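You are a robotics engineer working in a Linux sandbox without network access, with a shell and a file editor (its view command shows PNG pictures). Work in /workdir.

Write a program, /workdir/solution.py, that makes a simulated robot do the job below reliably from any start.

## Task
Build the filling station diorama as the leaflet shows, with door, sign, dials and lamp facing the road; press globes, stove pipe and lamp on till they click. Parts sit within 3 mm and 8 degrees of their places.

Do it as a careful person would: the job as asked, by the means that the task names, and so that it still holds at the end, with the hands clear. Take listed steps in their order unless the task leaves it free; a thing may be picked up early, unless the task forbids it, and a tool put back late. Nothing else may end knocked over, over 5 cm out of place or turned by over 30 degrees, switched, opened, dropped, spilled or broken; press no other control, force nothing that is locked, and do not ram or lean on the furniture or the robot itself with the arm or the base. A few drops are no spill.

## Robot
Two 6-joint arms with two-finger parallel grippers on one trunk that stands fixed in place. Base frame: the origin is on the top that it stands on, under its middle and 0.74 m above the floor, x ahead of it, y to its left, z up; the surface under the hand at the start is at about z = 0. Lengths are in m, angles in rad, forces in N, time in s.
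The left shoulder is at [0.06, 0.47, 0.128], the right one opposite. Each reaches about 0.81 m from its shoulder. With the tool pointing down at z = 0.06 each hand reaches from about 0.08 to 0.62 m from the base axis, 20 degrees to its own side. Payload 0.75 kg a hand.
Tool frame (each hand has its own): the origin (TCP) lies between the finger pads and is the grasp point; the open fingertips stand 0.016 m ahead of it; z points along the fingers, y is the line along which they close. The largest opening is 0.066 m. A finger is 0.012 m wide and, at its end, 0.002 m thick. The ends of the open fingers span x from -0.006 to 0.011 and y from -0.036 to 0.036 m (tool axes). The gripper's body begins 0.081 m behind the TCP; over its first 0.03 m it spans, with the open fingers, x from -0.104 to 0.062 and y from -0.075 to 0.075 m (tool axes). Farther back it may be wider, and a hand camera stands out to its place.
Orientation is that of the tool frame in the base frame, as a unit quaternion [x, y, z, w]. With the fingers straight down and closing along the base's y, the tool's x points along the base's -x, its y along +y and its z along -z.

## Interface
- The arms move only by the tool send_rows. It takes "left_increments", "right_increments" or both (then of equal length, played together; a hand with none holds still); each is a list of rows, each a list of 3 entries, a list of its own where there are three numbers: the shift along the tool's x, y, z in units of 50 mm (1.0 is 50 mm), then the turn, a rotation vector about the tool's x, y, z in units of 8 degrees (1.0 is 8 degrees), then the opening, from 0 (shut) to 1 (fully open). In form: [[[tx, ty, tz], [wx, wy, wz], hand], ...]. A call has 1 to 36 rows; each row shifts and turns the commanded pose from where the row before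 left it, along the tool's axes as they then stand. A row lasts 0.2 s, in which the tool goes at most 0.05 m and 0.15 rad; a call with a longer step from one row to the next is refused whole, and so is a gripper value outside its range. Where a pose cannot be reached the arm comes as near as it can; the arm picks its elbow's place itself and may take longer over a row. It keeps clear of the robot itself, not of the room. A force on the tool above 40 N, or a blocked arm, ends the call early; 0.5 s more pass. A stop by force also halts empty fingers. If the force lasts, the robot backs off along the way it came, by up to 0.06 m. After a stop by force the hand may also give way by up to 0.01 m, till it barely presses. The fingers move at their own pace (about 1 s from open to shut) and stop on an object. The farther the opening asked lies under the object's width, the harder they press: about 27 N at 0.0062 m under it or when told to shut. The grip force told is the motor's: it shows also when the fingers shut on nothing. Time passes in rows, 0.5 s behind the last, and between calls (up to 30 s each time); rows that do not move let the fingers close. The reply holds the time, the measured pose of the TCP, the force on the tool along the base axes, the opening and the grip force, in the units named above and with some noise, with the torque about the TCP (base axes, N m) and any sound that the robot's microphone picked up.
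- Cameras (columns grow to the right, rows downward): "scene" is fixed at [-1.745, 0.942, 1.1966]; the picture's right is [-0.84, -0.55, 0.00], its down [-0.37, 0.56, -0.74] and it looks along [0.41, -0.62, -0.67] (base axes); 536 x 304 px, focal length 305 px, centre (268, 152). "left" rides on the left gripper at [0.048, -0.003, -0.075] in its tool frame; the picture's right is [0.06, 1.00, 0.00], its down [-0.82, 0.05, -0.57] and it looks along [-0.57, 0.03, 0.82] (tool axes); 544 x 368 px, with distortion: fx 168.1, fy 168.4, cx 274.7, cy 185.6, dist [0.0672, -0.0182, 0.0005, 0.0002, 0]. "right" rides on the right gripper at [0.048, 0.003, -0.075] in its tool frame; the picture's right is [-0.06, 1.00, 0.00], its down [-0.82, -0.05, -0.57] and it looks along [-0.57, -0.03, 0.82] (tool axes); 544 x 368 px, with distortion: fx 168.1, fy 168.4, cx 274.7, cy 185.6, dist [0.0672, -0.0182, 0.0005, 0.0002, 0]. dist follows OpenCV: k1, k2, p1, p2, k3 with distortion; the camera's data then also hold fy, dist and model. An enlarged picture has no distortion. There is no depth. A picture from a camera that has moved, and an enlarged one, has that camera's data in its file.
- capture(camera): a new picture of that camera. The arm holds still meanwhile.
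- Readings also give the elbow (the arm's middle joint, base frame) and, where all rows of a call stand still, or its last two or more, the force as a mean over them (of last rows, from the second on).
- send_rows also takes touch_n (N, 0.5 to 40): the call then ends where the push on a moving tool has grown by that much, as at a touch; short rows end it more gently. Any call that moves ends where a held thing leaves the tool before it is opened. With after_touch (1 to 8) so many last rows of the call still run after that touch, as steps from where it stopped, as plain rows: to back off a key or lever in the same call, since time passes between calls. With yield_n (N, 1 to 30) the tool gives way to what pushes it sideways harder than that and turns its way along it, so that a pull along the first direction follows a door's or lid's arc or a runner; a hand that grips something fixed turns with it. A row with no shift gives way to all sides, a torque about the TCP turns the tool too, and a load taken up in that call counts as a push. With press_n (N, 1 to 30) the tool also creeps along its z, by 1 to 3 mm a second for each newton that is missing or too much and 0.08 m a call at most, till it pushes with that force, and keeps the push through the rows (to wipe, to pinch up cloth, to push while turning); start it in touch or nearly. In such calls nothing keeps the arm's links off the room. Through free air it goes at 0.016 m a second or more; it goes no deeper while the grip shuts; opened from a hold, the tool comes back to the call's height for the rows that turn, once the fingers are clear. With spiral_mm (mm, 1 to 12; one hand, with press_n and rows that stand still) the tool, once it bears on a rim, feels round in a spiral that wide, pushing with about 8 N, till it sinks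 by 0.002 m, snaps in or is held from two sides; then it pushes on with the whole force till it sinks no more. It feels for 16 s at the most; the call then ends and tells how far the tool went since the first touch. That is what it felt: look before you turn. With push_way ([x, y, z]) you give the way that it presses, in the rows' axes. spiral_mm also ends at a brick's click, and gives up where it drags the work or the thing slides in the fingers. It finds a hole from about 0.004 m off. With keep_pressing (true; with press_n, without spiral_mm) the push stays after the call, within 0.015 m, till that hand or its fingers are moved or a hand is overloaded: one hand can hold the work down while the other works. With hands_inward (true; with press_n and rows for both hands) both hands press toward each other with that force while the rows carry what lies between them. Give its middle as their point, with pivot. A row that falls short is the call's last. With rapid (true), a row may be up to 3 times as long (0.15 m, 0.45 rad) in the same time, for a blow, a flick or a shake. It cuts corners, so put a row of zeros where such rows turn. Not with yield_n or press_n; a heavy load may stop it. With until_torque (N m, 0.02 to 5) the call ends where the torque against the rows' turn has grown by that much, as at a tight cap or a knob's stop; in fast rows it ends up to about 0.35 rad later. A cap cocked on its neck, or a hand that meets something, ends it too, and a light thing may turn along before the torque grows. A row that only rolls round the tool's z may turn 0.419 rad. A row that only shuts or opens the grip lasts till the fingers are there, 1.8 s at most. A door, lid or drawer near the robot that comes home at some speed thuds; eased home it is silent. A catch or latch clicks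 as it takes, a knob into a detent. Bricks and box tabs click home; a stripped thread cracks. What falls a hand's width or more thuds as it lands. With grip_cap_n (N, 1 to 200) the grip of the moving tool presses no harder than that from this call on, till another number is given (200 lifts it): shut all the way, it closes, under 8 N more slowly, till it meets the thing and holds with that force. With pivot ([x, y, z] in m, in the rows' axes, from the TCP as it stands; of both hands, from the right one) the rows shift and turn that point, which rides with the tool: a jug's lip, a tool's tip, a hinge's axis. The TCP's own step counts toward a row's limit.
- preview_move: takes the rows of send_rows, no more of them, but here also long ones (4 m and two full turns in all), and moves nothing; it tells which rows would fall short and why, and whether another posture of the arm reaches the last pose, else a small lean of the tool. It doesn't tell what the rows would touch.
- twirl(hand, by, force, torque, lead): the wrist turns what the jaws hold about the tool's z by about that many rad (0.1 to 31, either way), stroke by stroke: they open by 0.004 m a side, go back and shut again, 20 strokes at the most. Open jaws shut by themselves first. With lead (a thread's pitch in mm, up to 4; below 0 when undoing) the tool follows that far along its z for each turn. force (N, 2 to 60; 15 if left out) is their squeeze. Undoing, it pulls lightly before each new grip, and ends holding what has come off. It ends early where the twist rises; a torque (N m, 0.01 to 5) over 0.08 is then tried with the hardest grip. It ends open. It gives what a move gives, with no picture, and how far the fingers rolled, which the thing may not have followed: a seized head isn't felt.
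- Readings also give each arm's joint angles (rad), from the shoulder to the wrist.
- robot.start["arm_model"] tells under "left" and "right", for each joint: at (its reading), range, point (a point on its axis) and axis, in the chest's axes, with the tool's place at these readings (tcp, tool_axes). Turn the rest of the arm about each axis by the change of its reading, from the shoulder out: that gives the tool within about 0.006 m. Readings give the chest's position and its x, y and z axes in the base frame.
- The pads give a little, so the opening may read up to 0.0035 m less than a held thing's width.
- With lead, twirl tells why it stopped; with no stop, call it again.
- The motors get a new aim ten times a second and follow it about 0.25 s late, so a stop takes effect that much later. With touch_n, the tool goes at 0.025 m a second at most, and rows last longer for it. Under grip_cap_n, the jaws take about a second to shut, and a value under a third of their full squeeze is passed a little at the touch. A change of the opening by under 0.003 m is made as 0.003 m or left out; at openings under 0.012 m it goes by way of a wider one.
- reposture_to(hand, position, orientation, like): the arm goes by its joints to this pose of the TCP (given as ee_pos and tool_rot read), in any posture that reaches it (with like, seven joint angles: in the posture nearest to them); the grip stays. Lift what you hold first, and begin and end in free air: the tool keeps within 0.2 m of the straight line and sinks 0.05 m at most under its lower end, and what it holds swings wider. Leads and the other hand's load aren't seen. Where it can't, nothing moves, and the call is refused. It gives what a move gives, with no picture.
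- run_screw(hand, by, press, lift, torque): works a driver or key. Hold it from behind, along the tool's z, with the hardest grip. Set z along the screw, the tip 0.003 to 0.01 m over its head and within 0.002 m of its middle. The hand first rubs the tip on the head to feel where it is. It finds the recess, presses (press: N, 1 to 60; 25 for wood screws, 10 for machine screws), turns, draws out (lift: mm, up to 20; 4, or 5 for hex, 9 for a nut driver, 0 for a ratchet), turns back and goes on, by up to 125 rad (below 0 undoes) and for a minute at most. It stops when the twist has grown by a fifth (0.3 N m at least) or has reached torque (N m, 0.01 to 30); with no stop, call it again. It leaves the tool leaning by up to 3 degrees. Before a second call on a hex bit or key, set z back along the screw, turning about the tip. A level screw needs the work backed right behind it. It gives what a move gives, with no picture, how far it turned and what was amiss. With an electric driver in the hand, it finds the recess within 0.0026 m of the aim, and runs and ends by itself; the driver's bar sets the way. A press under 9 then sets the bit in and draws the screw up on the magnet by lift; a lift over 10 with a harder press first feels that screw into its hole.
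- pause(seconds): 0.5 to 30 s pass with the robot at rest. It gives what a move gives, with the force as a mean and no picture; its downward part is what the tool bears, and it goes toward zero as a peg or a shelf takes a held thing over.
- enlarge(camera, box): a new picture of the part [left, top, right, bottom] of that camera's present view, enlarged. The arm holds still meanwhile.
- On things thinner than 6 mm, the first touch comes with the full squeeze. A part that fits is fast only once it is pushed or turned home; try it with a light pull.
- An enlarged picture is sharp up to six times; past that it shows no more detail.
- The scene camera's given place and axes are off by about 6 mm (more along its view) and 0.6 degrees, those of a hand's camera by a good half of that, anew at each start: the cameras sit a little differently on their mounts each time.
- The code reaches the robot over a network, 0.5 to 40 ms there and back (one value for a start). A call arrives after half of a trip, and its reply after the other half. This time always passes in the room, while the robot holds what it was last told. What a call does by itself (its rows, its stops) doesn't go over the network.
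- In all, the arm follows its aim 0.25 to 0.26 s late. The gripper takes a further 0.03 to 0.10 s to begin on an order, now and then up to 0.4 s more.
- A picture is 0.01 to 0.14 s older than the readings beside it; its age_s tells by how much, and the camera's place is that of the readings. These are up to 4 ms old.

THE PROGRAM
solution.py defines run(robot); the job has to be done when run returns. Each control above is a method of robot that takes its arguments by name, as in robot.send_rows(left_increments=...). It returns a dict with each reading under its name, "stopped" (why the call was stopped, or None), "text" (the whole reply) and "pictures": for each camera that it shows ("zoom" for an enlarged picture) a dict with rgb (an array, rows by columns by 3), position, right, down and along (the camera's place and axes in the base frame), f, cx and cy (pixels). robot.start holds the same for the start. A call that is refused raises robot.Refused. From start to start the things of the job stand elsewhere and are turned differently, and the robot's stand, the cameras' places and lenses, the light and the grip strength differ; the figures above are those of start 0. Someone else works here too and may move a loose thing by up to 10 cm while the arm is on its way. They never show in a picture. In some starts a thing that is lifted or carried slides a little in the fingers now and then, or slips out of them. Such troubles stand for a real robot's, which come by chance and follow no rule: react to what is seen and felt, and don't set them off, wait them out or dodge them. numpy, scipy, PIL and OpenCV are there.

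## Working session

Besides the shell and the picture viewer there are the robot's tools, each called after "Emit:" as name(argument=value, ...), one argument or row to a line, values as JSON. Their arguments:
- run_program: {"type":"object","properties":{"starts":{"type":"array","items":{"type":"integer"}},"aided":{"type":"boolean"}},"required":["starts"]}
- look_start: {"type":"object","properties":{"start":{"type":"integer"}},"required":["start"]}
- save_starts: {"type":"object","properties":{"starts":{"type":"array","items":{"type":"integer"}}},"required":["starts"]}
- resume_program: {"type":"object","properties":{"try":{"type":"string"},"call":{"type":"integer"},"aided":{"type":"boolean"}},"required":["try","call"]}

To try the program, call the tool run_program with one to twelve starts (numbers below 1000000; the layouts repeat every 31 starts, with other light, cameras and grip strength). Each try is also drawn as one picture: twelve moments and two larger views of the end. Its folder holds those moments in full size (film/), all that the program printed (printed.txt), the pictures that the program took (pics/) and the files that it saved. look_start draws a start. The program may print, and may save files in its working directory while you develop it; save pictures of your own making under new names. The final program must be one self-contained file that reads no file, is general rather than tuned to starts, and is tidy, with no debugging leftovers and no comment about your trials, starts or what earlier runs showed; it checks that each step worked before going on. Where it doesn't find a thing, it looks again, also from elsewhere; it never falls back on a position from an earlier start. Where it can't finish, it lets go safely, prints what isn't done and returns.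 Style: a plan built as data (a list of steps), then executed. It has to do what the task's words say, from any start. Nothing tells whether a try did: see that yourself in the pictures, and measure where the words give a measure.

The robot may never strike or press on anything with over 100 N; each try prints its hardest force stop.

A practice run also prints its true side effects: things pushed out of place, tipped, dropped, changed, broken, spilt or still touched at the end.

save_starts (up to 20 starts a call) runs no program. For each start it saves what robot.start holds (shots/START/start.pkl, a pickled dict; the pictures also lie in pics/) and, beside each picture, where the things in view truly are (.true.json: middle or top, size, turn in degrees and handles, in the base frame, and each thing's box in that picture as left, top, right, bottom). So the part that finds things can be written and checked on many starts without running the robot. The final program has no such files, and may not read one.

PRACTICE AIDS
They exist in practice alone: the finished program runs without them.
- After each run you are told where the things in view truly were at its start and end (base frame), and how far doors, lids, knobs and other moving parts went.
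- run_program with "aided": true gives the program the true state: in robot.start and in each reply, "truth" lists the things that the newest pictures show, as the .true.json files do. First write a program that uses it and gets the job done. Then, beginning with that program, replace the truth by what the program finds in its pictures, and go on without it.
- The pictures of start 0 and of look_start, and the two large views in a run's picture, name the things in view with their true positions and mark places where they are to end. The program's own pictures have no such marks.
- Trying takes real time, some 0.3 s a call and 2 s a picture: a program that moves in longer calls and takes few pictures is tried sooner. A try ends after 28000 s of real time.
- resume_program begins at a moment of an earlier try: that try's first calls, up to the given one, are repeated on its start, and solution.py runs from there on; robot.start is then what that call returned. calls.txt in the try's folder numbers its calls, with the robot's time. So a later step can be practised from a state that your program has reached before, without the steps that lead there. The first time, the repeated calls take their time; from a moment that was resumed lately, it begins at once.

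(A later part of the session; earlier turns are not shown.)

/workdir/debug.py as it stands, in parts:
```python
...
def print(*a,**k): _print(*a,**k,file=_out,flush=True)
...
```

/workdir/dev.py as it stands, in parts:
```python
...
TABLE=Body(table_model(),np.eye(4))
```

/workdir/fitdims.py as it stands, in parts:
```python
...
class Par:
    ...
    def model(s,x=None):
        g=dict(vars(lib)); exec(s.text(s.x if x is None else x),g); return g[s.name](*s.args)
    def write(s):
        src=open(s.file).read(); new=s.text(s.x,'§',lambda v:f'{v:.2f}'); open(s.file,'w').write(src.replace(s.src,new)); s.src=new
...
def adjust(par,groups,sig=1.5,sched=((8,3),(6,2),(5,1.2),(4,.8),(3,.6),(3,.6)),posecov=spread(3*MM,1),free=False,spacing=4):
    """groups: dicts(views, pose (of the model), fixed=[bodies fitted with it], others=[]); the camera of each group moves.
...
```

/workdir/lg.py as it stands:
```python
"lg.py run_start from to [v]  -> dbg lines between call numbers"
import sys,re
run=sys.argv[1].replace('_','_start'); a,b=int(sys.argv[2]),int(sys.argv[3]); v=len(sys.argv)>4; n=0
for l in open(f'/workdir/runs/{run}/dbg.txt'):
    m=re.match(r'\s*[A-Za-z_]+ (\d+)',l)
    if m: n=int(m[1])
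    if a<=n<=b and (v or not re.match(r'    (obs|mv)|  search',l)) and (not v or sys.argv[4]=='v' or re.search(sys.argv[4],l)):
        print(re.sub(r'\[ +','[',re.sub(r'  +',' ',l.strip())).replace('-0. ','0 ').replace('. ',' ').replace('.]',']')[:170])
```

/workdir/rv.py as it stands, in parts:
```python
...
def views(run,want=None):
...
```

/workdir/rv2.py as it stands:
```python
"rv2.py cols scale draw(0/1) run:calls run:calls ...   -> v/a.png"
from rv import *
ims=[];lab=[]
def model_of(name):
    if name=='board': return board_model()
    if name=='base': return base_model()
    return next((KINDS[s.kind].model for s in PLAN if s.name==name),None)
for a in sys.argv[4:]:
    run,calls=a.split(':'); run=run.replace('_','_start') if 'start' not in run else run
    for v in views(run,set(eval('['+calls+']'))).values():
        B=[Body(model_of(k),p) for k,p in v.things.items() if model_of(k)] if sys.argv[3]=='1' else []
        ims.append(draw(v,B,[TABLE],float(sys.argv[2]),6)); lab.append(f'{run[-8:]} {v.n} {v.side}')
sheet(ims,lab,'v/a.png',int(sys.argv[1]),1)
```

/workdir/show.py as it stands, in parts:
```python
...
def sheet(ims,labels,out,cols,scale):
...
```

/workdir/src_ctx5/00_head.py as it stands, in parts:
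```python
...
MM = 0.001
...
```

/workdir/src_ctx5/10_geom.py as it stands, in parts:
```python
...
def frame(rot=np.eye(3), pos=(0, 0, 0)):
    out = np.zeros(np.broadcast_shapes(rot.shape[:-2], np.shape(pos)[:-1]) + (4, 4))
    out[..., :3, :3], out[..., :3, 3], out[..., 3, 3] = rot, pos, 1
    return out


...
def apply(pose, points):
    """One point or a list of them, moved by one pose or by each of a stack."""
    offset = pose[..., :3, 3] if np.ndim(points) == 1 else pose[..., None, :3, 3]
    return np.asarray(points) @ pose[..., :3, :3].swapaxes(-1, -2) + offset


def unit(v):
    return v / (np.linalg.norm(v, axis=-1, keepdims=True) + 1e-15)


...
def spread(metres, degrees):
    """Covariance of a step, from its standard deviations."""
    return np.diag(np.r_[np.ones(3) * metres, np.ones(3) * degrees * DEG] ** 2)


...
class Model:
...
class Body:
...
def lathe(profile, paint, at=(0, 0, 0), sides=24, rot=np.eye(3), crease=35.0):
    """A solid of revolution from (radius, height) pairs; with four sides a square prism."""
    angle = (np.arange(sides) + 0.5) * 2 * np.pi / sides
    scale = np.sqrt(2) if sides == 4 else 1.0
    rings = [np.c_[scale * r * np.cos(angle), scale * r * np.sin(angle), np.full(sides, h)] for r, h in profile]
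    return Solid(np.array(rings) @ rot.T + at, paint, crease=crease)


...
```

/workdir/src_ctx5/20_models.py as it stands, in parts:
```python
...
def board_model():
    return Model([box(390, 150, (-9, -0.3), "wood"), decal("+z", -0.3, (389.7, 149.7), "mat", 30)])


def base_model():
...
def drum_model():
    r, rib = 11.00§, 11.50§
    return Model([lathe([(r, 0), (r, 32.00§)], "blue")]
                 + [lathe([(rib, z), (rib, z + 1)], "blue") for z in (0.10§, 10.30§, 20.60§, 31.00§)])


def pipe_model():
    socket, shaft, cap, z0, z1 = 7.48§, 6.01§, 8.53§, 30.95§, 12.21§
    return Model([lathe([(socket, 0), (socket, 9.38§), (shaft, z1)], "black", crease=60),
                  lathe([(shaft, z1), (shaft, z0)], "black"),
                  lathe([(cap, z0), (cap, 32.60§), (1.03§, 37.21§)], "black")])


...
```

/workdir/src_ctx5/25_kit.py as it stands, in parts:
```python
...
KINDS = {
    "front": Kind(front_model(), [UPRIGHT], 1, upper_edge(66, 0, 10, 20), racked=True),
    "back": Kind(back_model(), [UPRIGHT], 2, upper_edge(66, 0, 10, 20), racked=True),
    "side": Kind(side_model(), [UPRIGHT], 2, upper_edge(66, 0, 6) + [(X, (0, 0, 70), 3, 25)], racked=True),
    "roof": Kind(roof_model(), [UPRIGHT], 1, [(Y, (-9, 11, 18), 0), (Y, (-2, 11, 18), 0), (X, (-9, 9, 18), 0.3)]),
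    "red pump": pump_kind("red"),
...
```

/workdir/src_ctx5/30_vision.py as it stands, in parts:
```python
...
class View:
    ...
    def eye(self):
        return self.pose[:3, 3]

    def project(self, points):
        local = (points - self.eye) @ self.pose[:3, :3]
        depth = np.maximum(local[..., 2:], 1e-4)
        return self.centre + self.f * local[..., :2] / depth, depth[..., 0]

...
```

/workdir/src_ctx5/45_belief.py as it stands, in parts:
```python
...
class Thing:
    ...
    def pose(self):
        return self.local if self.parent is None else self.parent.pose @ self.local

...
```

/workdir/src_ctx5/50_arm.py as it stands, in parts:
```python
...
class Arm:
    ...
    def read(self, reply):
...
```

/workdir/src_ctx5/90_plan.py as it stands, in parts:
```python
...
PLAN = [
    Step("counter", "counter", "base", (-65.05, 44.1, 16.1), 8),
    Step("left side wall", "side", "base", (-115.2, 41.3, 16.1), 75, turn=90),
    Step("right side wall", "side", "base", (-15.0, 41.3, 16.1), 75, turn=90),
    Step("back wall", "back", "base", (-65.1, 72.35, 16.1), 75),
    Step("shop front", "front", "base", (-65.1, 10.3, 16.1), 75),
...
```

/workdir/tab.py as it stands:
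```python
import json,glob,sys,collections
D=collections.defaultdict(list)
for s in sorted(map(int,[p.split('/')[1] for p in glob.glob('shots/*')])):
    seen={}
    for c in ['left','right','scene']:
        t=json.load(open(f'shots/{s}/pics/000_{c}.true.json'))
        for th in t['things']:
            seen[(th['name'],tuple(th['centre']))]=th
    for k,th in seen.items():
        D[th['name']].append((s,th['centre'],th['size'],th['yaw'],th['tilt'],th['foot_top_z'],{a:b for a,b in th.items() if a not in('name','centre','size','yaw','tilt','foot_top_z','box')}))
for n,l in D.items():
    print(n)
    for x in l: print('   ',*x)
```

```bash
cd /workdir && grep -hE 'bear|SOUND|slide_home|press|STOPPED' runs/015_start1/dbg.txt | sed -E 's/  +/ /g; s/\[ /[/g' | awk '$2>=300 && $2<=330 || $2>=895 && $2<=912' | cut -c1-200; echo; grep -hE 'bear|SOUND|slide_home|press|STOPPED' runs/015_start0/dbg.txt | sed -E 's/  +/ /g; s/\[ /[/g' | awk '$2>=605 && $2<=620 || $2>=690' | cut -c1-200;  echo; grep -hE 'bear|SOUND|slide_home|press|STOPPED' runs/015_start30/dbg.txt | sed -E 's/  +/ /g; s/\[ /[/g' | awk '$2>=290 && $2<=315' | cut -c1-200; echo;  grep -hE 'bear|SOUND|slide_home|press|STOPPED' runs/015_start9/dbg.txt | sed -E 's/  +/ /g; s/\[ /[/g' | awk '$2>=580 && $2<=595' | cut -c1-200
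```

```text
 slide_home 310 t454 None offset [-0.5 0.2 1.2 0.4 0.4 -0.1] sd 
 bear 311 t456 [-0. 0. -6.] read [4.9 4.4 10.7] moved [-1. -0.3 0.1 -0.9 -1.4 0.8] {}
 SOUND 312 "_force: 32.7\nright_joint angles: [0.764, 0.476, 0.0, 1.688, 1.798, 0.565, 0.997]\nright_elbow: [0.198, -0.338, 0.367]\nright joints allow a turn about the tool's z of: [2.094, -4.014]\nch
 bear 312 t457 [-0. 0. -10.] read [5.3 7.8 13.9] moved [-0.9 -0.6 -1. -1.6 -1.6 0.7] {'heard': 'snap'}
 bear 313 t458 [-0. 0. -14.] read [9.1 14.3 17.9] moved [-0.1 -0.9 -0.8 -2. -1.6 0.5] {}
 bear 314 t459 [-0. 0. -18.] read [9.4 13.8 22.9] moved [-0.4 -0.2 0.2 -2.2 -1.5 0.2] {}
 bear 315 t460 [-0. 0. -22.] read [9.2 14.1 27. ] moved [-0.4 0.1 0.6 -2.3 -1.4 0.5] {}
 bear 316 t461 [-0. 0. -26.] read [10.9 15.4 31.3] moved [-0.1 -0.7 0.4 -2.6 -2. 0.5] {}
 STOPPED 317 send_rows stopped in row 3 (right hand): the force on the tool passed its limit at 56 N (the readings are from after the stop); the commanded pose is now the measured one
 bear 317 t463 [-0. 0. -30.] read [2.8 -1.3 25.5] moved [4.2 -12.5 -11.2 -5.7 -5.4 2.1] {'stops so far': '1, the hardest at 56 N'}
 press 317 t463 X offset [20.8 6.2 -11.7 15.1 -16.9 5.3] sd 
 slide_home 903 t1140 None offset [-1.1 1.3 1.1 0.2 0.4 -0.2] sd 
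 SOUND 904 "[0.218, -0.3869, 0.376]\nright joints allow a turn about the tool's z of: [5.585, -0.349]\nchest position: [-0.0, 0.0, 0.1281]\nchest axes: [[1.0, 0.0, 0.0002], [0.0, 1.0, -0.0001], [-0.00
 bear 904 t1141 [-0. 0. -6.] read [2.5 3.5 10.2] moved [-0.6 -0.7 -1. -1. -0.3 0.4] {'heard': 'snap', 'hardest press of base, trunk or arm so far': '48 N', 'stops so far': '4, the hardest at 56 N'}
 bear 905 t1142 [-0. 0. -10.] read [2.8 4.9 20.2] moved [-0.4 -0.5 -0. -1.4 -0.6 0.8] {'hardest press of base, trunk or arm so far': '48 N', 'stops so far': '4, the hardest at 56 N'}
 bear 906 t1143 [-0. 0. -14.] read [5.4 7.1 17. ] moved [-0.6 -6.4 -10.4 -4. -0.9 1.1] {'hardest press of base, trunk or arm so far': '48 N', 'stops so far': '4, the hardest at 56 N'}
 STOPPED 907 send_rows stopped in row 3 (right hand): the force on the tool passed its limit at 40 N (the readings are from after the stop); the commanded pose is now the measured one
 bear 907 t1144 [-0. 0. -18.] read [-0.7 0.5 0.9] moved [-2.9 -6.2 -10.4 -3.1 -0.8 1.5] {'hardest press of base, trunk or arm so far': '48 N', 'stops so far': '5, the hardest at 56 N'}
 bear 908 t1146 [-0. 0. -22.] read [-0.7 -0.6 38.7] moved [-4.9 -4.2 0.3 -3.8 -3.7 3.9] {'hardest press of base, trunk or arm so far': '48 N', 'stops so far': '5, the hardest at 56 N'}
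 STOPPED 909 send_rows stopped in row 3 (right hand): the force on the tool passed its limit at 52 N (the readings are from after the stop); the commanded pose is now the measured one
 bear 909 t1147 [-0. 0. -26.] read [1. 0.8 2.6] moved [0.3 -1.2 2. -1. -1.7 1.1] {'hardest press of base, trunk or arm so far': '48 N', 'stops so far': '6, the hardest at 56 N'}
 STOPPED 910 send_rows stopped in row 3 (right hand): the force on the tool passed its limit at 51 N (the readings are from after the stop); the commanded pose is now the measured one
 bear 910 t1148 [-0. 0. -30.] read [-0.2 0.1 0.9] moved [-9.3 -14. -16.7 -7.1 -3.4 5.7] {'hardest press of base, trunk or arm so far': '48 N', 'stops so far': '7, the hardest at 56 N'}
 press 910 t1148 X offset [44.6 -10.9 -35.5 11.8 -21.1 14.1] sd 

 slide_home 611 t869 None offset [-2.4 -1.7 2.3 -0.4 0.4 -0.6] sd 
 bear 612 t870 [-0. -0. -6.] read [1.5 -1.3 10.3] moved [-0.4 1.6 -1.1 0.2 1.1 1. ] {}
 SOUND 613 "ight_joint angles: [-0.319, -0.513, 0.0, 2.265, 0.595, 1.468, -1.689]\nright_elbow: [-0.0309, -0.4399, 0.419]\nleft joints allow a turn about the tool's z of: [0.698, -5.236]\nchest positi
 bear 613 t871 [-0. -0. -10.] read [1.8 0.5 13.7] moved [-0.7 2.9 -1. 0.1 2. 1.1] {'heard': 'snap'}
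 bear 614 t872 [-0. -0. -14.] read [1.9 -4. 19. ] moved [-4.3 3.6 -2.6 0.3 2.7 1.5] {}
 bear 615 t873 [-0. -0. -18.] read [3.9 -8. 24.3] moved [-3.5 5.8 -5.5 1.1 3.1 1.5] {}
 bear 616 t874 [-0. -0. -22.] read [4. -3.7 30.1] moved [0.7 7.1 -1.2 0.4 3.4 2.3] {}
 bear 617 t876 [-0. -0. -26.] read [2.6 -2.1 35.2] moved [-4.1 6.7 -1.5 0.7 3.9 1.8] {}
 STOPPED 618 send_rows stopped in row 3 (left hand): the force on the tool passed its limit at 48 N (the readings are from after the stop); the commanded pose is now the measured one
 bear 618 t877 [-0. -0. -30.] read [1.7 -5. 2. ] moved [-12.5 0.8 0.2 0.7 2.8 -0. ] {'stops so far': '1, the hardest at 48 N'}
 press 618 t877 X offset [26.9 30.8 -11.2 18.6 -2.7 8.9] sd 
 slide_home 706 t992 None offset [3.7 -0.8 4.5 -0.8 -0.5 0.6] sd 
 bear 707 t993 [0. 0. -6.] read [0.1 -1.3 9.5] moved [-0.3 -1.7 -0.2 0.4 1.3 -0.6] {'stops so far': '3, the hardest at 48 N'}
 bear 708 t994 [0. 0. -10.] read [1.1 2.8 15.3] moved [-2.5 -0.9 -3.1 0.5 2.1 -0.8] {'stops so far': '3, the hardest at 48 N'}
 bear 709 t995 [0. 0. -14.] read [0.2 2. 5.8] moved [-10.3 -4.9 -22.6 -0.6 5.6 -1.2] {'stops so far': '3, the hardest at 48 N'}
 bear 710 t996 [0. 0. -18.] read [-0.2 0.9 2.9] moved [-11.8 -11.1 -30.1 -1. 6.7 -2.5] {'stops so far': '3, the hardest at 48 N'}
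 bear 711 t997 [0. 0. -22.] read [1.3 1.1 10.1] moved [-9.6 -10.4 -21.2 -0.7 5.2 -2.2] {'stops so far': '3, the hardest at 48 N'}
 bear 712 t998 [0. 0. -26.] read [7.2 7.7 25.2] moved [-0. -1. -0.1 1. 2.3 -1.7] {'stops so far': '3, the hardest at 48 N'}
 bear 713 t1000 [0. 0. -30.] read [8.2 8.6 27.6] moved [0.3 -0.5 0.2 0.9 2.2 -1.6] {'stops so far': '3, the hardest at 48 N'}
 press 713 t1000 X offset [-28.3 44. -72.5 24.6 -0.6 -10.1] sd 

 slide_home 301 t414 None offset [-0.7 0.9 1.1 -0.1 0.4 -0.3] sd 
 bear 302 t415 [-0. 0. -6.] read [1.8 1.7 9.4] moved [-1.7 -0.5 -0.3 -1.2 -1. 0.5] {}
 SOUND 303 "orce: 32.9\nright_joint angles: [0.759, 0.25, 0.0, 1.979, 1.813, 0.485, 1.042]\nright_elbow: [0.1563, -0.3793, 0.404]\nright joints allow a turn about the tool's z of: [1.92, -4.014]\nches
 bear 303 t416 [-0. 0. -10.] read [2. 5.9 12.5] moved [-0.6 -0.2 -1. -1.6 -0.9 0.5] {'heard': 'snap'}
 bear 304 t417 [-0. 0. -14.] read [5.5 10.3 17.2] moved [-0.4 -0.1 -0. -1.6 -1. 0.3] {}
 bear 305 t418 [-0. 0. -18.] read [8. 13.2 19.6] moved [-0.4 -0.1 0.2 -2.2 -1. 0.5] {}
 bear 306 t419 [-0. 0. -22.] read [11.5 18.1 21.3] moved [-0.5 0.1 0.2 -2.4 -0.8 -0.2] {}
 bear 307 t421 [-0. 0. -26.] read [9.9 17.2 24.4] moved [-0.3 0. 0.1 -2.2 -0.3 -0.5] {}
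 bear 308 t422 [-0. 0. -30.] read [8.2 13.9 28.6] moved [-0.5 0. 0.3 -1.8 0.1 -0.7] {}
 press 308 t422 X offset [5.1 -1.6 -1. 5. -12.5 0.3] sd 

 slide_home 586 t754 None offset [-0.4 0.5 1.2 0.1 0. -0.1] sd 
 bear 587 t755 [0. 0. -6.] read [-2. -0.8 11.2] moved [-0.1 0.1 -0. -0. -0.2 0.2] {}
 SOUND 588 "0.9\nright_joint angles: [0.866, 0.44, 0.0, 1.525, 0.033, 1.244, -2.257]\nright_elbow: [0.178, -0.332, 0.374]\nright joints allow a turn about the tool's z of: [5.236, -0.698]\nchest posit
 bear 588 t756 [0. 0. -10.] read [4.8 6.7 16.1] moved [-0.2 -0.4 -1. -0.4 -0.4 0.1] {'heard': 'snap'}
 bear 589 t758 [0. 0. -14.] read [0.1 1.3 19.6] moved [-0. -0.1 -0.1 -0. -0.3 0.2] {}
 bear 590 t759 [0. 0. -18.] read [-2.2 1.2 21.2] moved [-0.3 0.4 -0.8 -0.3 -0.4 0.2] {}
 bear 591 t760 [0. 0. -22.] read [3.1 4.6 24.9] moved [-0. -0.3 -2.4 -0.1 -0.2 0.3] {}
 bear 592 t761 [0. 0. -26.] read [4.1 7. 32.5] moved [-0.2 -0.1 -1.6 -0.2 -0.2 0.2] {}
 STOPPED 593 send_rows stopped in row 3 (right hand): the force on the tool passed its limit at 44 N (the readings are from after the stop); the commanded pose is now the measured one
 bear 593 t762 [0. 0. -30.] read [-1.4 -1.1 0.4] moved [-0.1 0.1 0. 0.1 0.1 -0.1] {'stops so far': '1, the hardest at 44 N'}
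 press 593 t762 X offset [0.4 0.8 -4.7 1.9 -0.8 1.2] sd 
 SOUND 594 "[0.878, 0.387, 0.0, 1.501, 0.01, 1.295, -2.251]\nright_elbow: [0.1678, -0.341, 0.3831]\nright joints allow a turn about the tool's z of: [5.236, -0.698]\nchest position: [-0.0002, 0.0, 0.1
```

```bash
cd /workdir && for s in 0 1 9 30; do echo "== $s"; grep -E '^  regain' runs/015_start$s/dbg.txt | sed -E 's/  regain ([0-9]+) t[0-9]+ (.*) sup ([0-9.]+) n ([0-9]+).*/\2 \3\/\4/' | awk '{v=$NF; $NF=""; if($0!=p){printf "\n%s:",$0; p=$0}; printf " %s",v}'; echo; done | cut -c1-190; python tab.py 2>/dev/null | head -36 | cut -c1-220
```

```text
== 0

counter : 0.58/69 0.00/70 0.00/70 0.46/72 0.60/68 0.00/69 0.00/68 0.30/65
left side wall : 0.69/66 0.59/66 0.35/50 0.38/63
right side wall : 0.48/73 0.52/73 0.56/26 0.51/106
back wall : 0.55/53 0.50/54 0.41/49 0.86/18
shop front : 0.43/102 0.26/103 0.33/129 0.36/157
oil drum : 0.69/151 0.48/144 0.36/164 0.00/0 0.43/135 0.49/140 0.38/166 0.00/0 0.52/153 0.53/154 0.23/135 0.00/0
fence : 0.62/67 0.47/70 0.56/65 0.00/0
pump island : 0.63/97 0.40/97 0.52/87 0.00/0
red pump : 0.30/188 0.54/188 0.53/67 0.39/65 0.35/147 0.00/0
yellow pump : 0.58/60 0.59/59 0.52/74 0.00/0
red pump's globe : 0.61/42 0.64/43 0.22/32 0.39/34
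yellow pump's globe : 0.58/49 0.60/45
== 1

counter : 0.56/70 0.56/70 0.61/71 0.29/43
left side wall : 0.67/65 0.54/65 0.52/34 0.48/54
right side wall : 0.59/69 0.45/69 0.51/33 0.48/102
back wall : 0.53/51 0.67/51 0.36/54 0.84/15
shop front : 0.47/45 0.39/127 0.47/41 0.25/124
roof : 0.55/202 0.60/202 0.57/226 0.71/179
stove pipe : 0.73/63 0.77/64
oil drum : 0.47/193 0.47/197 0.46/202 0.50/203 0.70/103 0.47/62 0.47/65 0.71/65
fence : 0.66/76 0.41/75 0.66/67 0.00/0
pump island : 0.73/107 0.43/107 0.56/94 0.00/0
yellow pump : 0.61/81 0.54/83 0.51/93 0.00/0
lamp : 0.71/74 0.40/75 0.29/85 0.42/94 0.42/84 0.41/84
yellow pump's globe : 0.39/46 0.63/44
== 9

counter : 0.46/64 0.48/65 0.63/57 0.47/55
left side wall : 0.62/67 0.64/67 0.55/49 0.52/72
right side wall : 0.50/58 0.48/56 0.44/51 0.45/103
back wall : 0.67/50 0.72/50 0.38/58 0.75/14
shop front : 0.50/46 0.42/33 0.51/37 0.26/58
oil drum : 0.61/152 0.51/155 0.30/153 0.00/0 0.50/136 0.52/136 0.44/168 0.00/0 0.52/171 0.49/171 0.37/194 0.00/0 0.44/150 0.59/150 0.50/173 0.00/0
pump island : 0.62/95 0.52/95 0.65/87 0.00/0
red pump : 0.47/60 0.58/61 0.59/78 0.00/0
yellow pump : 0.62/61 0.56/61 0.56/78 0.00/0
lamp : 0.51/80 0.43/78 0.40/117 0.41/118 0.29/121 0.31/120
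yellow pump's globe : 0.69/59 0.20/47
== 30

counter : 0.69/63 0.55/64 0.51/67 0.41/61
left side wall : 0.66/65 0.60/64 0.46/52 0.51/70
right side wall : 0.53/67 0.48/68 0.65/27 0.47/109
back wall : 0.50/50 0.58/50 0.38/58 0.80/15
shop front : 0.53/125 0.63/129 0.50/39 0.28/87
roof : 0.70/248 0.70/248 0.64/261 0.75/178
stove pipe : 0.70/65 0.79/63
shop counter
    0 [0.271, 0.322, 0.024] [0.046, 0.02, 0.03] -171.0 0 [0.009, 0.039] {}
    1 [0.2, 0.306, 0.021] [0.046, 0.02, 0.03] -158.0 15 [0.0, 0.041] {}
    2 [0.176, 0.4, 0.01] [0.046, 0.02, 0.03] 7.0 88 [-0.001, 0.02] {}
    3 [0.225, 0.351, 0.024] [0.046, 0.02, 0.03] -94.0 0 [0.009, 0.039] {}
    4 [0.229, 0.295, 0.024] [0.046, 0.02, 0.03] 176.0 0 [0.009, 0.039] {}
    5 [0.319, 0.256, 0.024] [0.046, 0.02, 0.03] 100.0 0 [0.009, 0.039] {}
    6 [0.45, 0.315, 0.024] [0.046, 0.02, 0.03] 90.0 0 [0.009, 0.039] {}
    7 [0.184, 0.345, 0.01] [0.046, 0.02, 0.03] 129.0 88 [-0.001, 0.02] {}
    8 [0.444, 0.324, 0.024] [0.046, 0.02, 0.03] 81.0 0 [0.009, 0.039] {}
    9 [0.177, 0.346, 0.024] [0.046, 0.02, 0.03] -4.0 0 [0.009, 0.039] {}
    10 [0.201, 0.233, 0.021] [0.046, 0.02, 0.03] -43.0 16 [0.0, 0.042] {}
    11 [0.298, 0.358, 0.01] [0.046, 0.02, 0.03] -43.0 88 [-0.001, 0.02] {}
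    12 [0.19, 0.335, 0.01] [0.046, 0.02, 0.03] 123.0 88 [-0.001, 0.02] {}
    13 [0.209, 0.413, 0.01] [0.046, 0.02, 0.03] 2.0 88 [-0.001, 0.02] {}
    14 [0.241, 0.265, 0.024] [0.046, 0.02, 0.03] -14.0 0 [0.009, 0.039] {}
    15 [0.238, 0.406, 0.01] [0.046, 0.02, 0.03] 6.0 88 [-0.001, 0.02] {}
    16 [0.226, 0.394, 0.021] [0.046, 0.02, 0.03] 100.0 16 [0.0, 0.042] {}
    17 [0.248, 0.279, 0.024] [0.046, 0.02, 0.03] -108.0 0 [0.009, 0.039] {}
    18 [0.205, 0.194, 0.024] [0.046, 0.02, 0.03] 88.0 0 [0.009, 0.039] {}
    19 [0.204, 0.334, 0.021] [0.046, 0.02, 0.03] 174.0 18 [0.0, 0.043] {}
    20 [0.366, 0.267, 0.024] [0.046, 0.02, 0.03] -85.0 0 [0.009, 0.039] {}
    21 [0.203, 0.363, 0.024] [0.046, 0.02, 0.03] 133.0 0 [0.009, 0.039] {}
    22 [0.225, 0.331, 0.024] [0.046, 0.02, 0.03] -151.0 0 [0.009, 0.039] {}
    23 [0.216, 0.279, 0.024] [0.046, 0.02, 0.03] -116.0 0 [0.009, 0.039] {}
    24 [0.154, 0.297, 0.021] [0.046, 0.02, 0.03] 130.0 19 [0.0, 0.043] {}
    25 [0.203, 0.239, 0.024] [0.046, 0.02, 0.03] -27.0 0 [0.009, 0.039] {}
    26 [0.232, 0.395, 0.021] [0.046, 0.02, 0.03] -72.0 15 [0.0, 0.042] {}
    27 [0.253, 0.293, 0.024] [0.046, 0.02, 0.03] -15.0 0 [0.009, 0.039] {}
    28 [0.253, 0.321, 0.024] [0.046, 0.02, 0.03] -84.0 0 [0.009, 0.039] {}
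    29 [0.438, 0.314, 0.024] [0.046, 0.02, 0.03] -73.0 0 [0.009, 0.039] {}
    30 [0.209, 0.345, 0.021] [0.046, 0.02, 0.03] 138.0 17 [0.0, 0.042] {}
brick back wall
    0 [0.477, 0.261, 0.047] [0.089, 0.005, 0.076] -90.0 0 [0.009, 0.085] {}
    1 [0.477, 0.311, 0.047] [0.089, 0.005, 0.076] -90.0 0 [0.009, 0.085] {}
    2 [0.427, 0.311, 0.047] [0.089, 0.005, 0.076] -90.0 0 [0.009, 0.085] {}
```

```bash
cd /workdir && python tab.py 2>/dev/null | awk '/^oil drum/{f=1;next} /^[a-z]/{f=0} f{printf "%s:%s ", $1, $(NF-3)}'; echo; python lg.py 015_1 399 480 | grep -E 'plan|confirm|grip|regain|watch' | cut -c1-150
```

```text
0:0 1:91 2:0 3:0 4:90 5:0 6:0 7:0 8:0 9:0 10:91 11:0 12:0 13:0 15:0 16:0 17:0 18:0 19:0 20:0 21:0 22:0 23:0 24:0 25:0 26:90 27:0 29:0 30:0 
Setback: no way to grip and carry the stove pipe.
Setback: no way to grip and carry the stove pipe.
Setback: no way to grip and carry the sign.
Setback: no way to grip and carry the sign.
Setback: no way to grip and carry the sign.
Setback: no way to grip and carry the sign.
plan 399 t587 oil drum right 8.6 tilt 42 az -86 cam lo > tilt 48 az 76 cam up final [0 0 24] w23 d9
confirm 402 t628 oil drum 0.51/0.59 0.51/0.59 moved [1.5 3.8 2.6 1.3 0.4 -1 ]
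confirm 404 t630 oil drum 0.52/0.59 0.50/0.53 0.52/0.59 0.50/0.52 moved [-1.7 -0.2 -0.5 -0.1 -0.1 0.3]
grip 414 t639 0.0 -> 22.0 F 32.9 moved [0.3 0.4 -0.1 -0.1 0.1 0 ]
regain 416 t641 oil drum sup 0.47 n 193 moved [0 -0.8 -0.9 -0.6 0.2 -0.3]
regain 419 t647 oil drum sup 0.47 n 197 moved [0.1 0.2 -0.5 -1.1 0.2 -0.1]
watch 420 t647 None offset [-1.2 2.4 34.3 0 -1.2 -0.3] sd [0.22 0.21 0.27 0.3 0.39 1.56]
watch 423 t649 None offset [-0.2 -0.7 13.6 -0.3 -0.1 0 ] sd [0.23 0.23 0.3 0.29 0.38 1.73]
watch 446 t668 None offset [-0.2 -0.3 9.7 -0.8 -0.1 -0.3] sd [0.3 0.31 0.39 0.46 0.55 2.06]
watch 469 t688 None offset [0.8 -0.2 9.2 -0.6 -0.2 -0.5] sd [0.3 0.31 0.41 0.46 0.56 2.31]
```

```bash
cd /workdir && python rv2.py 3 0.85 0 015_1:402,404,406,416,420,423 && python -c "
import cv2;print(cv2.imread('/workdir/v/a.png').shape)"
```

```text
(630, 1386, 3)
```

View /workdir/v/a.png

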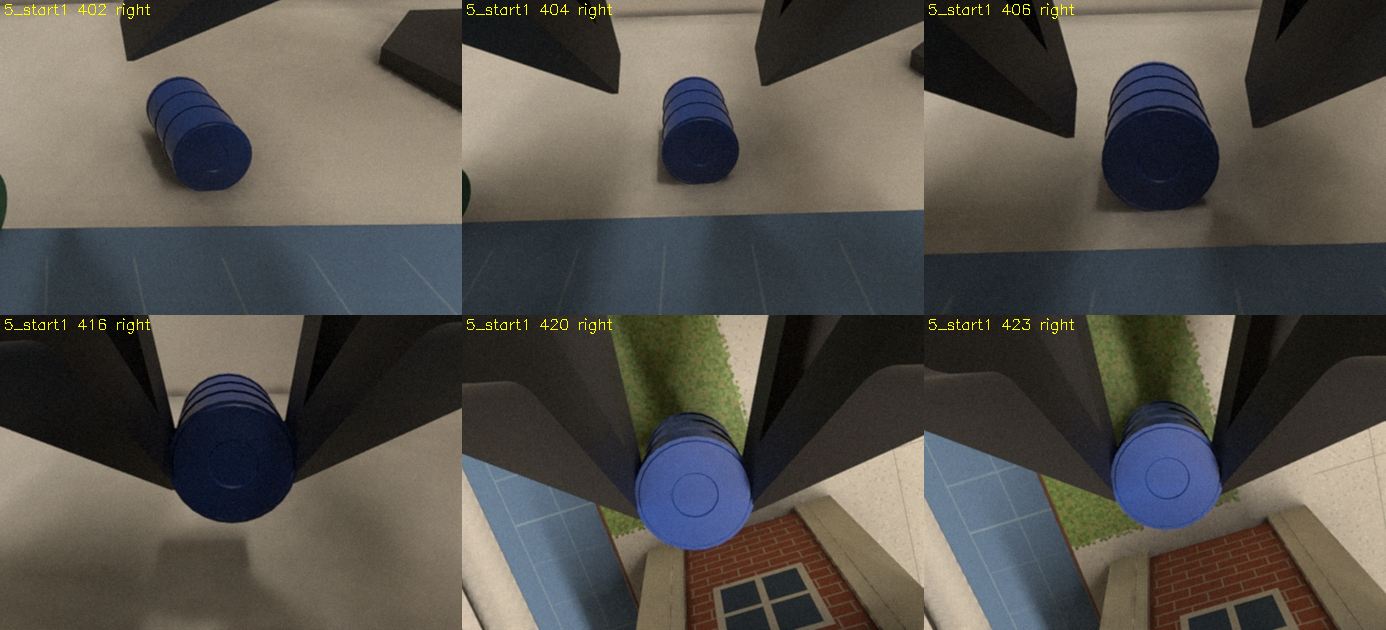

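```bash
cd /workdir && python lg.py 015_0 296 420 | grep -E 'plan|confirm|grip|regain|watch|peck|slide|check' | cut -c1-130 | head -24; python lg.py 015_9 249 290 | grep -E 'regain|watch' | cut -c1-100
```

```text
plan 296 t450 oil drum right 4.1 tilt 1 az 41 cam lo > tilt 0 az -71 cam lo final [0 0 24] w23 d6
confirm 298 t460 oil drum 0.54/0.61 0.52/0.62 moved [-2.1 0.9 1.9 -0.3 0.8 0.9]
confirm 300 t462 oil drum 0.69/0.59 0.69/0.56 0.69/0.60 0.69/0.56 moved [-1.4 -1.4 0 -0.6 -0.2 -0.6]
grip 307 t468 0.0 -> 21.4 F 26.8 moved [-0.4 0.3 -0.1 0 -0.1 -0.1]
regain 309 t470 oil drum sup 0.69 n 151 moved [0.2 0.4 -3 -0.3 -0.6 -0.1]
regain 312 t475 oil drum sup 0.48 n 144 moved [0 -0.4 -0.4 -0.2 0.1 0 ]
watch 313 t475 None offset [-0.9 1 35.7 0.2 0.1 -0.2] sd [0.21 0.22 0.43 0.33 0.39 1.37]
watch 316 t477 None offset [0.1 0.6 13.3 -0.1 -0.1 -0.4] sd [0.22 0.34 0.51 0.31 0.36 1.58]
peck 321 t481 True offset [-0.2 -0.4 4.4 0 0.1 0.1] sd
slide_home 323 t483 None offset [-1.1 -0.1 3.6 0.3 0.3 -0.3] sd
grip 325 t486 31.8 -> 31.3 F 0.0 moved [-0.1 -0.8 0 0.2 0 -0.1]
regain 327 t488 oil drum sup 0.36 n 164 moved [0.1 2.1 6.8 -0.5 0.5 1.2]
regain 328 t488 oil drum sup 0.00 n 0 moved [0 0 0 0 0 0]
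check 328 t488 X offset [-1.9 -0.1 6.8 -0.5 -0.5 1.2] sd
grip 329 t489 31.8 -> 31.3 F 0.0 moved [0 0.3 -0.8 -0.2 0.2 -0.1]
plan 330 t490 oil drum right 4.7 tilt 1 az -129 cam up > tilt 0 az 17 cam up final [0 0 24] w23 d6
confirm 333 t501 oil drum 0.47/0.56 0.45/0.55 moved [-2.5 -4.1 1.8 1.4 -0.7 -2.6]
confirm 335 t503 oil drum 0.47/0.55 0.37/0.46 0.47/0.53 0.37/0.46 moved [1.9 -0.6 -0.5 0.4 0.9 0.2]
grip 342 t510 0.0 -> 21.4 F 27.1 moved [0.5 0.4 -0.4 0.2 -0.2 0.1]
regain 344 t511 oil drum sup 0.43 n 135 moved [-0.2 -0.1 -2.1 0.6 0.4 0 ]
regain 348 t520 oil drum sup 0.49 n 140 moved [0 0 -0.4 0.6 0.2 0 ]
watch 349 t520 None offset [0 -0.8 31.7 -0.6 0.9 -0.2] sd [0.2 0.21 0.41 0.33 0.38 1.39]
watch 352 t522 None offset [0.9 0.1 16.7 -0.4 0.2 -0.3] sd [0.22 0.33 0.51 0.31 0.35 1.61]
peck 357 t527 True offset [-1.5 0 3.9 0.2 0.4 0 ] sd
regain 261 t375 oil drum sup 0.61 n 152 moved [-0.4 0.2 -1.2 0.4 -0.2 -0.1]
regain 264 t383 oil drum sup 0.51 n 155 moved [0 -0.1 0 -0.2 0.4 0 ]
watch 265 t383 None offset [1.5 4 34.5 -0.5 -0.1 -0.1] sd [0.21 0.2 0.43 0.3 0.39 1.37]
watch 268 t385 None offset [-0.2 -0.2 12.2 -0.1 -0.3 -0.3] sd [0.23 0.37 0.58 0.3 0.36 1.58]
regain 278 t394 oil drum sup 0.30 n 153 moved [0 1.3 7 -1.5 1.5 -0.3]
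regain 279 t394 oil drum sup 0.00 n 0 moved [0 0 0 0 0 0]
```

```bash
cd /workdir && python rv2.py 3 0.85 1 015_0:300,309,316,327 015_9:268,278 && echo ok
```

```text
ok
```

View /workdir/v/a.png

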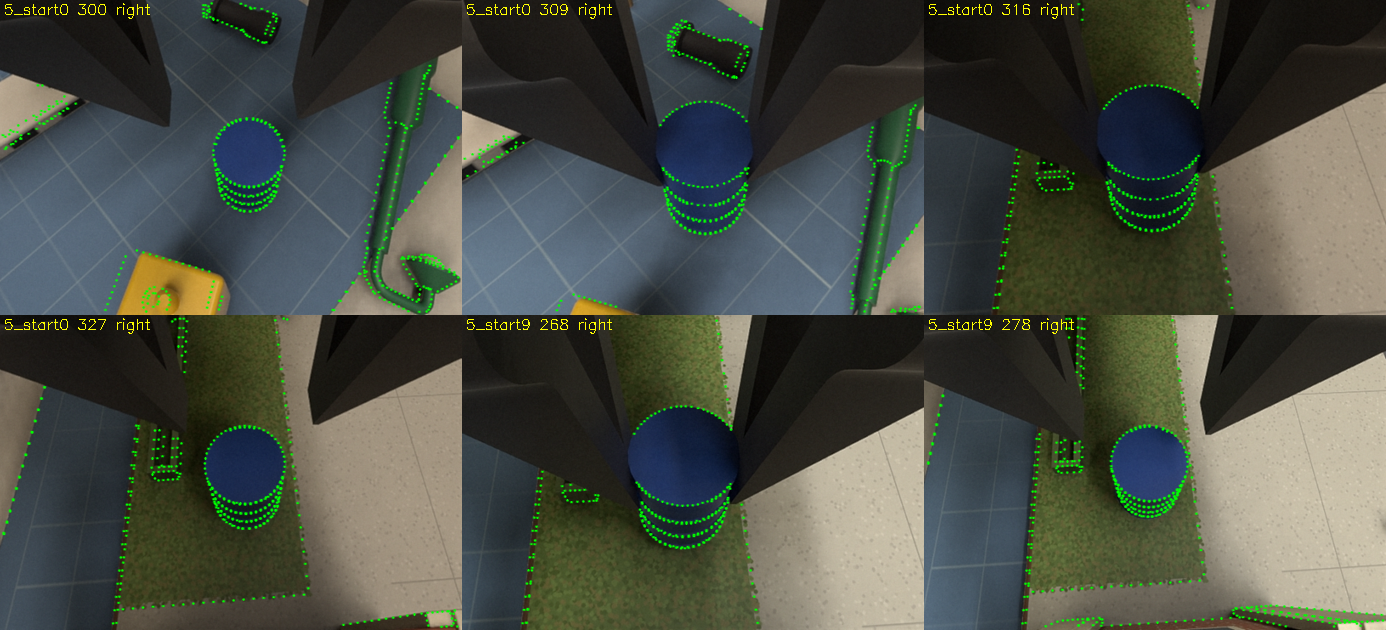

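```bash
cd /workdir && cat runs/015_start9/printed.txt | cut -c1-400 | head; tail -3 runs/015_start9/calls.txt | cut -c1-300; cat fitdims.py
```

```text
missing ['roof', 'stove pipe', 'sign', 'oil drum', 'fence', 'lamp', "red pump's globe", "yellow pump's globe"]
758 1011.9 s send_rows
759 1013.2 s send_rows
760 1014.5 s send_rows
"parametric bundle adjustment of model numbers marked with §"
from dev import *
import re
NUM=re.compile(r'(-?\d+\.?\d*)§')
class Par:
    def __init__(s,name,file='/workdir/src/20_models.py',args=()):
        s.file=file; s.name=name; s.args=args
        src=open(file).read(); m=re.search(r'^def '+name+r'\(.*?(?=^\S|\Z)',src,re.S|re.M); s.src=m.group(0)
        s.x=np.array([float(v) for v in NUM.findall(s.src)]); s.x0=s.x.copy()
    def text(s,x,mark='',fmt=repr):
        it=iter(x); return NUM.sub(lambda m:fmt(float(next(it)))+mark,s.src)
    def model(s,x=None):
        g=dict(vars(lib)); exec(s.text(s.x if x is None else x),g); return g[s.name](*s.args)
    def write(s):
        src=open(s.file).read(); new=s.text(s.x,'§',lambda v:f'{v:.2f}'); open(s.file,'w').write(src.replace(s.src,new)); s.src=new
def pts(model,line):
    e=model.edges[line.edge]; return e[:,0]+line.part[:,None]*(e[:,1]-e[:,0])
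def adjust(par,groups,sig=1.5,sched=((8,3),(6,2),(5,1.2),(4,.8),(3,.6),(3,.6)),posecov=spread(3*MM,1),free=False,spacing=4):
    """groups: dicts(views, pose (of the model), fixed=[bodies fitted with it], others=[]); the camera of each group moves.
    free: the model's pose also moves, jointly in all groups with the same 'key'"""
    fcov=free; free=isinstance(free,np.ndarray)
    for g in groups: g['pose0']=g['pose'].copy()
    n=len(par.x); keys=sorted({g.get('key',0) for g in groups}) if free else []
    for reach,s_px in sched:
        M=par.model(); D=[]
        for k in range(n):
            x=par.x.copy(); x[k]+=0.01; D.append(par.model(x))
        N=n+6*len(groups)+6*len(keys); H=np.zeros((N,N)); b=np.zeros(N); res=[]
        sg=np.where(np.abs(par.x0)<1,0.15,1)*sig
        H[:n,:n]+=np.diag(1/sg**2); b[:n]+=(par.x0-par.x)/sg**2
        for i,k in enumerate(keys):
            o=n+6*len(groups)+6*i; W=np.linalg.inv(fcov)*30; H[o:o+6,o:o+6]+=W; g=[g for g in groups if g.get('key',0)==k][0]; b[o:o+6]+=W@gap(g['pose0'],g['pose'],apply(g['pose'],M.middle))
        for gi,g in enumerate(groups):
            body=Body(M,g['pose']); allb=[body]+g.get('fixed',[]); o=n+6*gi; H[o:o+6,o:o+6]+=np.linalg.inv(g.get('cov',posecov)); piv=g['views'][0].eye.copy()
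            for v in g['views']:
                own=[Body(M,p) for p in v.poses] if hasattr(v,'poses') else [body]; allb=own+g.get('fixed',[])
                for bd in allb:
                    l=outline(v,bd,[x for x in allb if x is not bd]+g.get('others',[]),spacing)
                    if not len(l.points): continue
                    w=apply(bd.pose,l.points); p,d=v.project(w)
                    pull=np.c_[l.normals*v.f,-np.sum(l.normals*(p-v.centre),1)]; pull=(pull/d[:,None])@v.pose[:3,:3].T
                    J=np.zeros((len(w),N)); J[:,o:o+6]=np.c_[pull,np.cross(w-piv,pull)]
                    if bd in own:
                        p0=pts(M,l); pl=pull@bd.pose[:3,:3]
                        for k in range(n): J[:,k]=np.sum(pl*(pts(D[k],l)-p0),1)/0.01
                        if free:
                            oo=n+6*len(groups)+6*keys.index(g.get('key',0)); J[:,oo:oo+6]=np.c_[pull,np.cross(w-bd.middle,pull)]
                    sc=max(1,v.f/400)
                    off,mer=probe(v,p,l,int(reach*sc)); s=s_px*sc
                    bel=mer*np.exp(-.5*(off/(1.5*s))**2); bel/=bel.sum(1,keepdims=True)+.12
                    aim=(bel*off).sum(1)/(bel.sum(1)+1e-9); wt=bel.sum(1)*l.weights/s**2
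                    H+=(J.T*wt)@J; b+=J.T@(wt*aim); res.append(np.c_[aim,bel.sum(1)])
        C=np.linalg.inv(H); dx=C@b; par.x+=dx[:n]
        for gi,g in enumerate(groups):
            mv=inv(nudge(dx[n+6*gi:n+6*gi+6],g['views'][0].eye.copy()))
            for v in g['views']: v.pose=mv@v.pose
            if free:
                oo=n+6*len(groups)+6*keys.index(g.get('key',0)); g['pose']=nudge(dx[oo:oo+6],apply(g['pose'],M.middle))@g['pose']
        r=np.concatenate(res); print('rms',np.sqrt((r[:,0]**2*r[:,1]).sum()/r[:,1].sum()).round(3),'found',r[:,1].mean().round(2),len(r))
    sd=iter(np.sqrt(np.diag(C))[:n]); print(par.text(par.x,'',lambda v:f'{v:.2f}'+(lambda e:'' if e<.2 else f'±{e:.1f}')(next(sd))).rstrip())
```

```bash
cd /workdir && python tab.py 2>/dev/null | grep -A1 -E '^(oil drum|stove pipe|pump globe)' | cut -c1-100; cat > t30.py <<'E'
from fitdims import *
from rv import views
def model_of(name):
    if name=='board': return board_model()
    if name=='base': return base_model()
    return next((KINDS[s.kind].model for s in PLAN if s.name==name),None)
def groups(spec,name):
    G=[]
    for key,(run,calls) in enumerate(spec):
        V=list(views(run,set(calls)).values()); pose=V[-1].things[name]
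        for v in V:
            G.append(dict(views=[v],pose=pose.copy(),key=key,cov=spread(.4*MM,.1),fixed=[Body(board_model(),v.things['board']),Body(base_model(),v.things['base'])],others=[TABLE]+[Body(model_of(k),p) for k,p in v.things.items() if k not in(name,'board','base')]))
    return G
if __name__=='__main__':
    G=groups([('015_start0',[298,300,302]),('015_start9',[251,253,255]),('015_start1',[402,404,406])],'oil drum')
    print([ (g['views'][0].n,round(g['views'][0].f)) for g in G])
    p=Par('drum_model'); adjust(p,G,free=spread([2*MM,2*MM,.15*MM],[1,1,3])*30)
    print([ (apply(g['pose'],p.model().middle)*1e3).round(1) for g in G])
E
python lg.py 015_9 249 262 v | grep -E 'obs.*drum|confirm' | cut -c1-120; python t30.py
```

```text
oil drum
    0 [0.267, -0.358, 0.025] [0.023, 0.023, 0.032] -119.0 0 [0.009, 0.041] {}
--
stove pipe
    0 [0.325, -0.413, 0.017] [0.017, 0.017, 0.037] 108.0 89 [0.008, 0.026] {}
--
pump globe
    0 [0.336, 0.199, 0.018] [0.02, 0.02, 0.027] 69.0 80 [0.006, 0.031] {}
obs 251 r f515 oil drum sup 0.56 n 155 step [-1.1 0.4 2.6 -0.2 -1.4 -0.8]
confirm 251 t365 oil drum 0.49/0.59 0.51/0.56 moved [-1.7 -0.2 1.6 -1.1 3.5 -2.3]
obs 253 r f452 oil drum sup 0.48 n 148 step [-0.7 -0.5 3.4 1.2 -1.4 -0.6]
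confirm 253 t367 oil drum 0.54/0.57 0.41/0.48 0.55/0.54 0.41/0.48 moved [-0.3 -0.9 0.7 -1.9 -2 -3.1]
obs 255 r f553 oil drum sup 0.60 n 199 step [-0.4 -0.4 0.1 0.8 -0.8 1.3]
obs 261 r f459 oil drum sup 0.61 n 152 step [-0.4 0.1 -1.3 0.4 -0.2 -0.1]
[(298, 525), (300, 463), (302, 529), (251, 515), (253, 452), (255, 554), (402, 508), (404, 467), (406, 583)]
rms 1.924 found 0.86 3082
rms 1.118 found 0.85 3464
rms 0.704 found 0.83 3528
rms 0.598 found 0.8 3573
rms 0.556 found 0.77 3542
rms 0.53 found 0.78 3449
def drum_model():
    r, rib = 11.75, 11.74
    return Model([lathe([(r, 0), (r, 30.67)], "blue")]
                 + [lathe([(rib, z), (rib, z + 1)], "blue") for z in (-0.37, 11.99, 22.35±0.2, 29.74)])
[array([ 256.8, -356.5,   27.4]), array([ 256.8, -356.5,   27.4]), array([ 256.8, -356.5,   27.4]), array([ 232.6, -378.2,   27. ]), array([ 232.6, -378.2,   27. ]), array([ 232.6, -378.2,   27. ]), array([ 273.4, -425.2,   13.4]), array([ 273.4, -425.2,   13.4]), array([ 273.4, -425.2,   13.4])]
```

```bash
cd /workdir && cat > t31.py <<'E'
from rv import *
ims=[]
for run,n in (('015_start1',406),('015_start0',302),('015_start9',255),('015_start1',402)):
    v=views(run,{n})[n]; P=v.things['oil drum']; m=KINDS['drum'].model
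    p,_=v.project(apply(P,m.points)); c=p.mean(0); r=np.abs(p-c).max()*1.15
    im=cv2.getRectSubPix(v.rgb[...,::-1].copy(),(int(2*r),int(2*r)),tuple(c)); im=cv2.resize(im,(380,380),interpolation=cv2.INTER_CUBIC)
    ims.append(np.ascontiguousarray((255*(im/255.)**.6).astype(np.uint8)[::-1,::-1]))
sheet(ims,['']*4,'v/a.png',4,1)
E
python t31.py && echo ok
```

```text
ok
```

View /workdir/v/a.png

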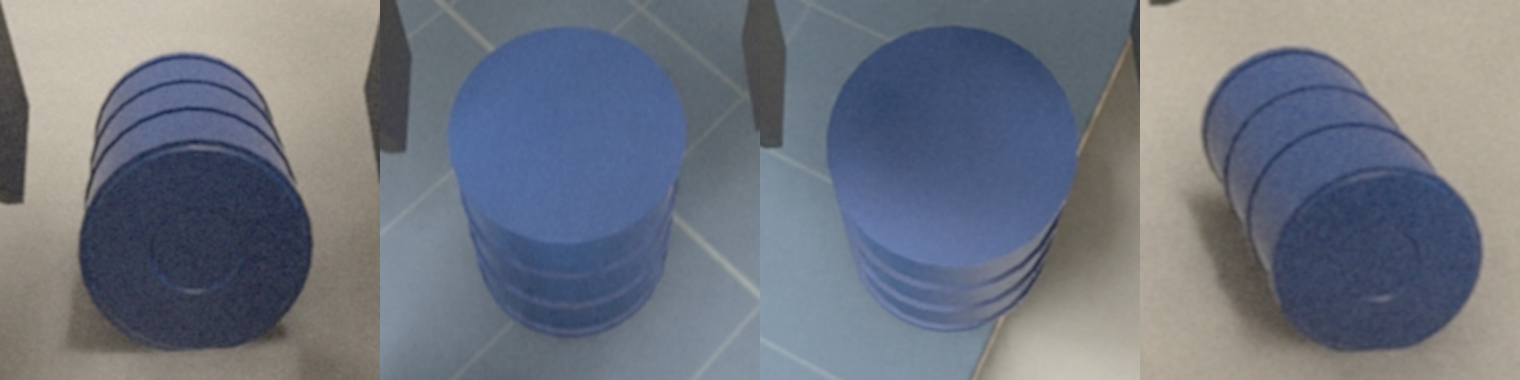

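```bash
cd /workdir && python - <<'E'
import re
s=open('src/20_models.py').read()
old=s[s.index('def drum_model'):s.index('def pipe_model')]
new='''def drum_model():
    r, hoop, top, half = 11.00§, 11.60§, 32.00§, 0.60§
    return Model([lathe([(r, 0), (r, top - half)], "blue")]
                 + [lathe([(hoop, z - half), (hoop, z + half)], "blue") for z in (0.90§, 11.00§, 21.00§, top - half)])


'''
open('src/20_models.py','w').write(s.replace(old,new))
E
cat > t30b.py <<'E'
from t30 import *
G=groups([('015_start0',[298,300,302]),('015_start9',[251,253,255]),('015_start1',[402,404,406])],'oil drum')
m=KINDS['drum'].model
for g in G:
    P=g['pose']; c=apply(P,m.middle); eye=g['views'][0].eye if 0 else [h for h in G if h['key']==g['key']][-1]['views'][0].eye
    z=g['views'][0].things['board'][2,3]+.016 if P[2,2]>.5 else .0112
    c2=eye+(c-eye)*(z-eye[2])/(c[2]-eye[2])
    R=np.eye(3) if P[2,2]>.5 else Rotation.align_vectors([unit(P[:3,2]*[1,1,0])],[P[:3,2]])[0].as_matrix()@P[:3,:3]
    g['pose']=frame(R,c2-R@m.middle)
p=Par('drum_model'); adjust(p,G,sig=.7,free=spread([2*MM,2*MM,.1*MM],[.3,.3,3])*3)
print([ (apply(g['pose'],p.model().middle)*1e3).round(1) for g in G[::3]])
E
python t30b.py
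```

```text
rms 1.674 found 0.87 2956
rms 0.972 found 0.85 3040
rms 0.678 found 0.83 3061
rms 0.543 found 0.8 3079
rms 0.491 found 0.77 3067
rms 0.453 found 0.78 3068
def drum_model():
    r, hoop, top, half = 10.00, 11.95, 32.00, 0.16
    return Model([lathe([(r, 0), (r, top - half)], "blue")]
                 + [lathe([(hoop, z - half), (hoop, z + half)], "blue") for z in (0.78, 12.61, 22.39, top - half)])
[array([ 257.2, -357.1,   25. ]), array([ 233. , -378.2,   25. ]), array([ 273.4, -428.6,   11.2])]
```

```bash
cd /workdir && sed -i 's/r, hoop, top, half = 11.00§, 11.60§, 32.00§, 0.60§/r, hoop, top, half = 11.1, 11.70§, 32.00§, 0.3/' src/20_models.py && sed -i 's/^print(\[ (apply/p.write(); print([ (apply/' t30b.py && python t30b.py | tail -6
```

```text
rms 0.476 found 0.77 3098
def drum_model():
    r, hoop, top, half = 11.1, 11.91, 32.12, 0.3
    return Model([lathe([(r, 0), (r, top - half)], "blue")]
                 + [lathe([(hoop, z - half), (hoop, z + half)], "blue") for z in (0.80, 12.58, 22.35, top - half)])
[array([ 257.2, -357.1,   25.1]), array([ 233. , -378.2,   25.1]), array([ 273.4, -428.5,   11.2])]
```

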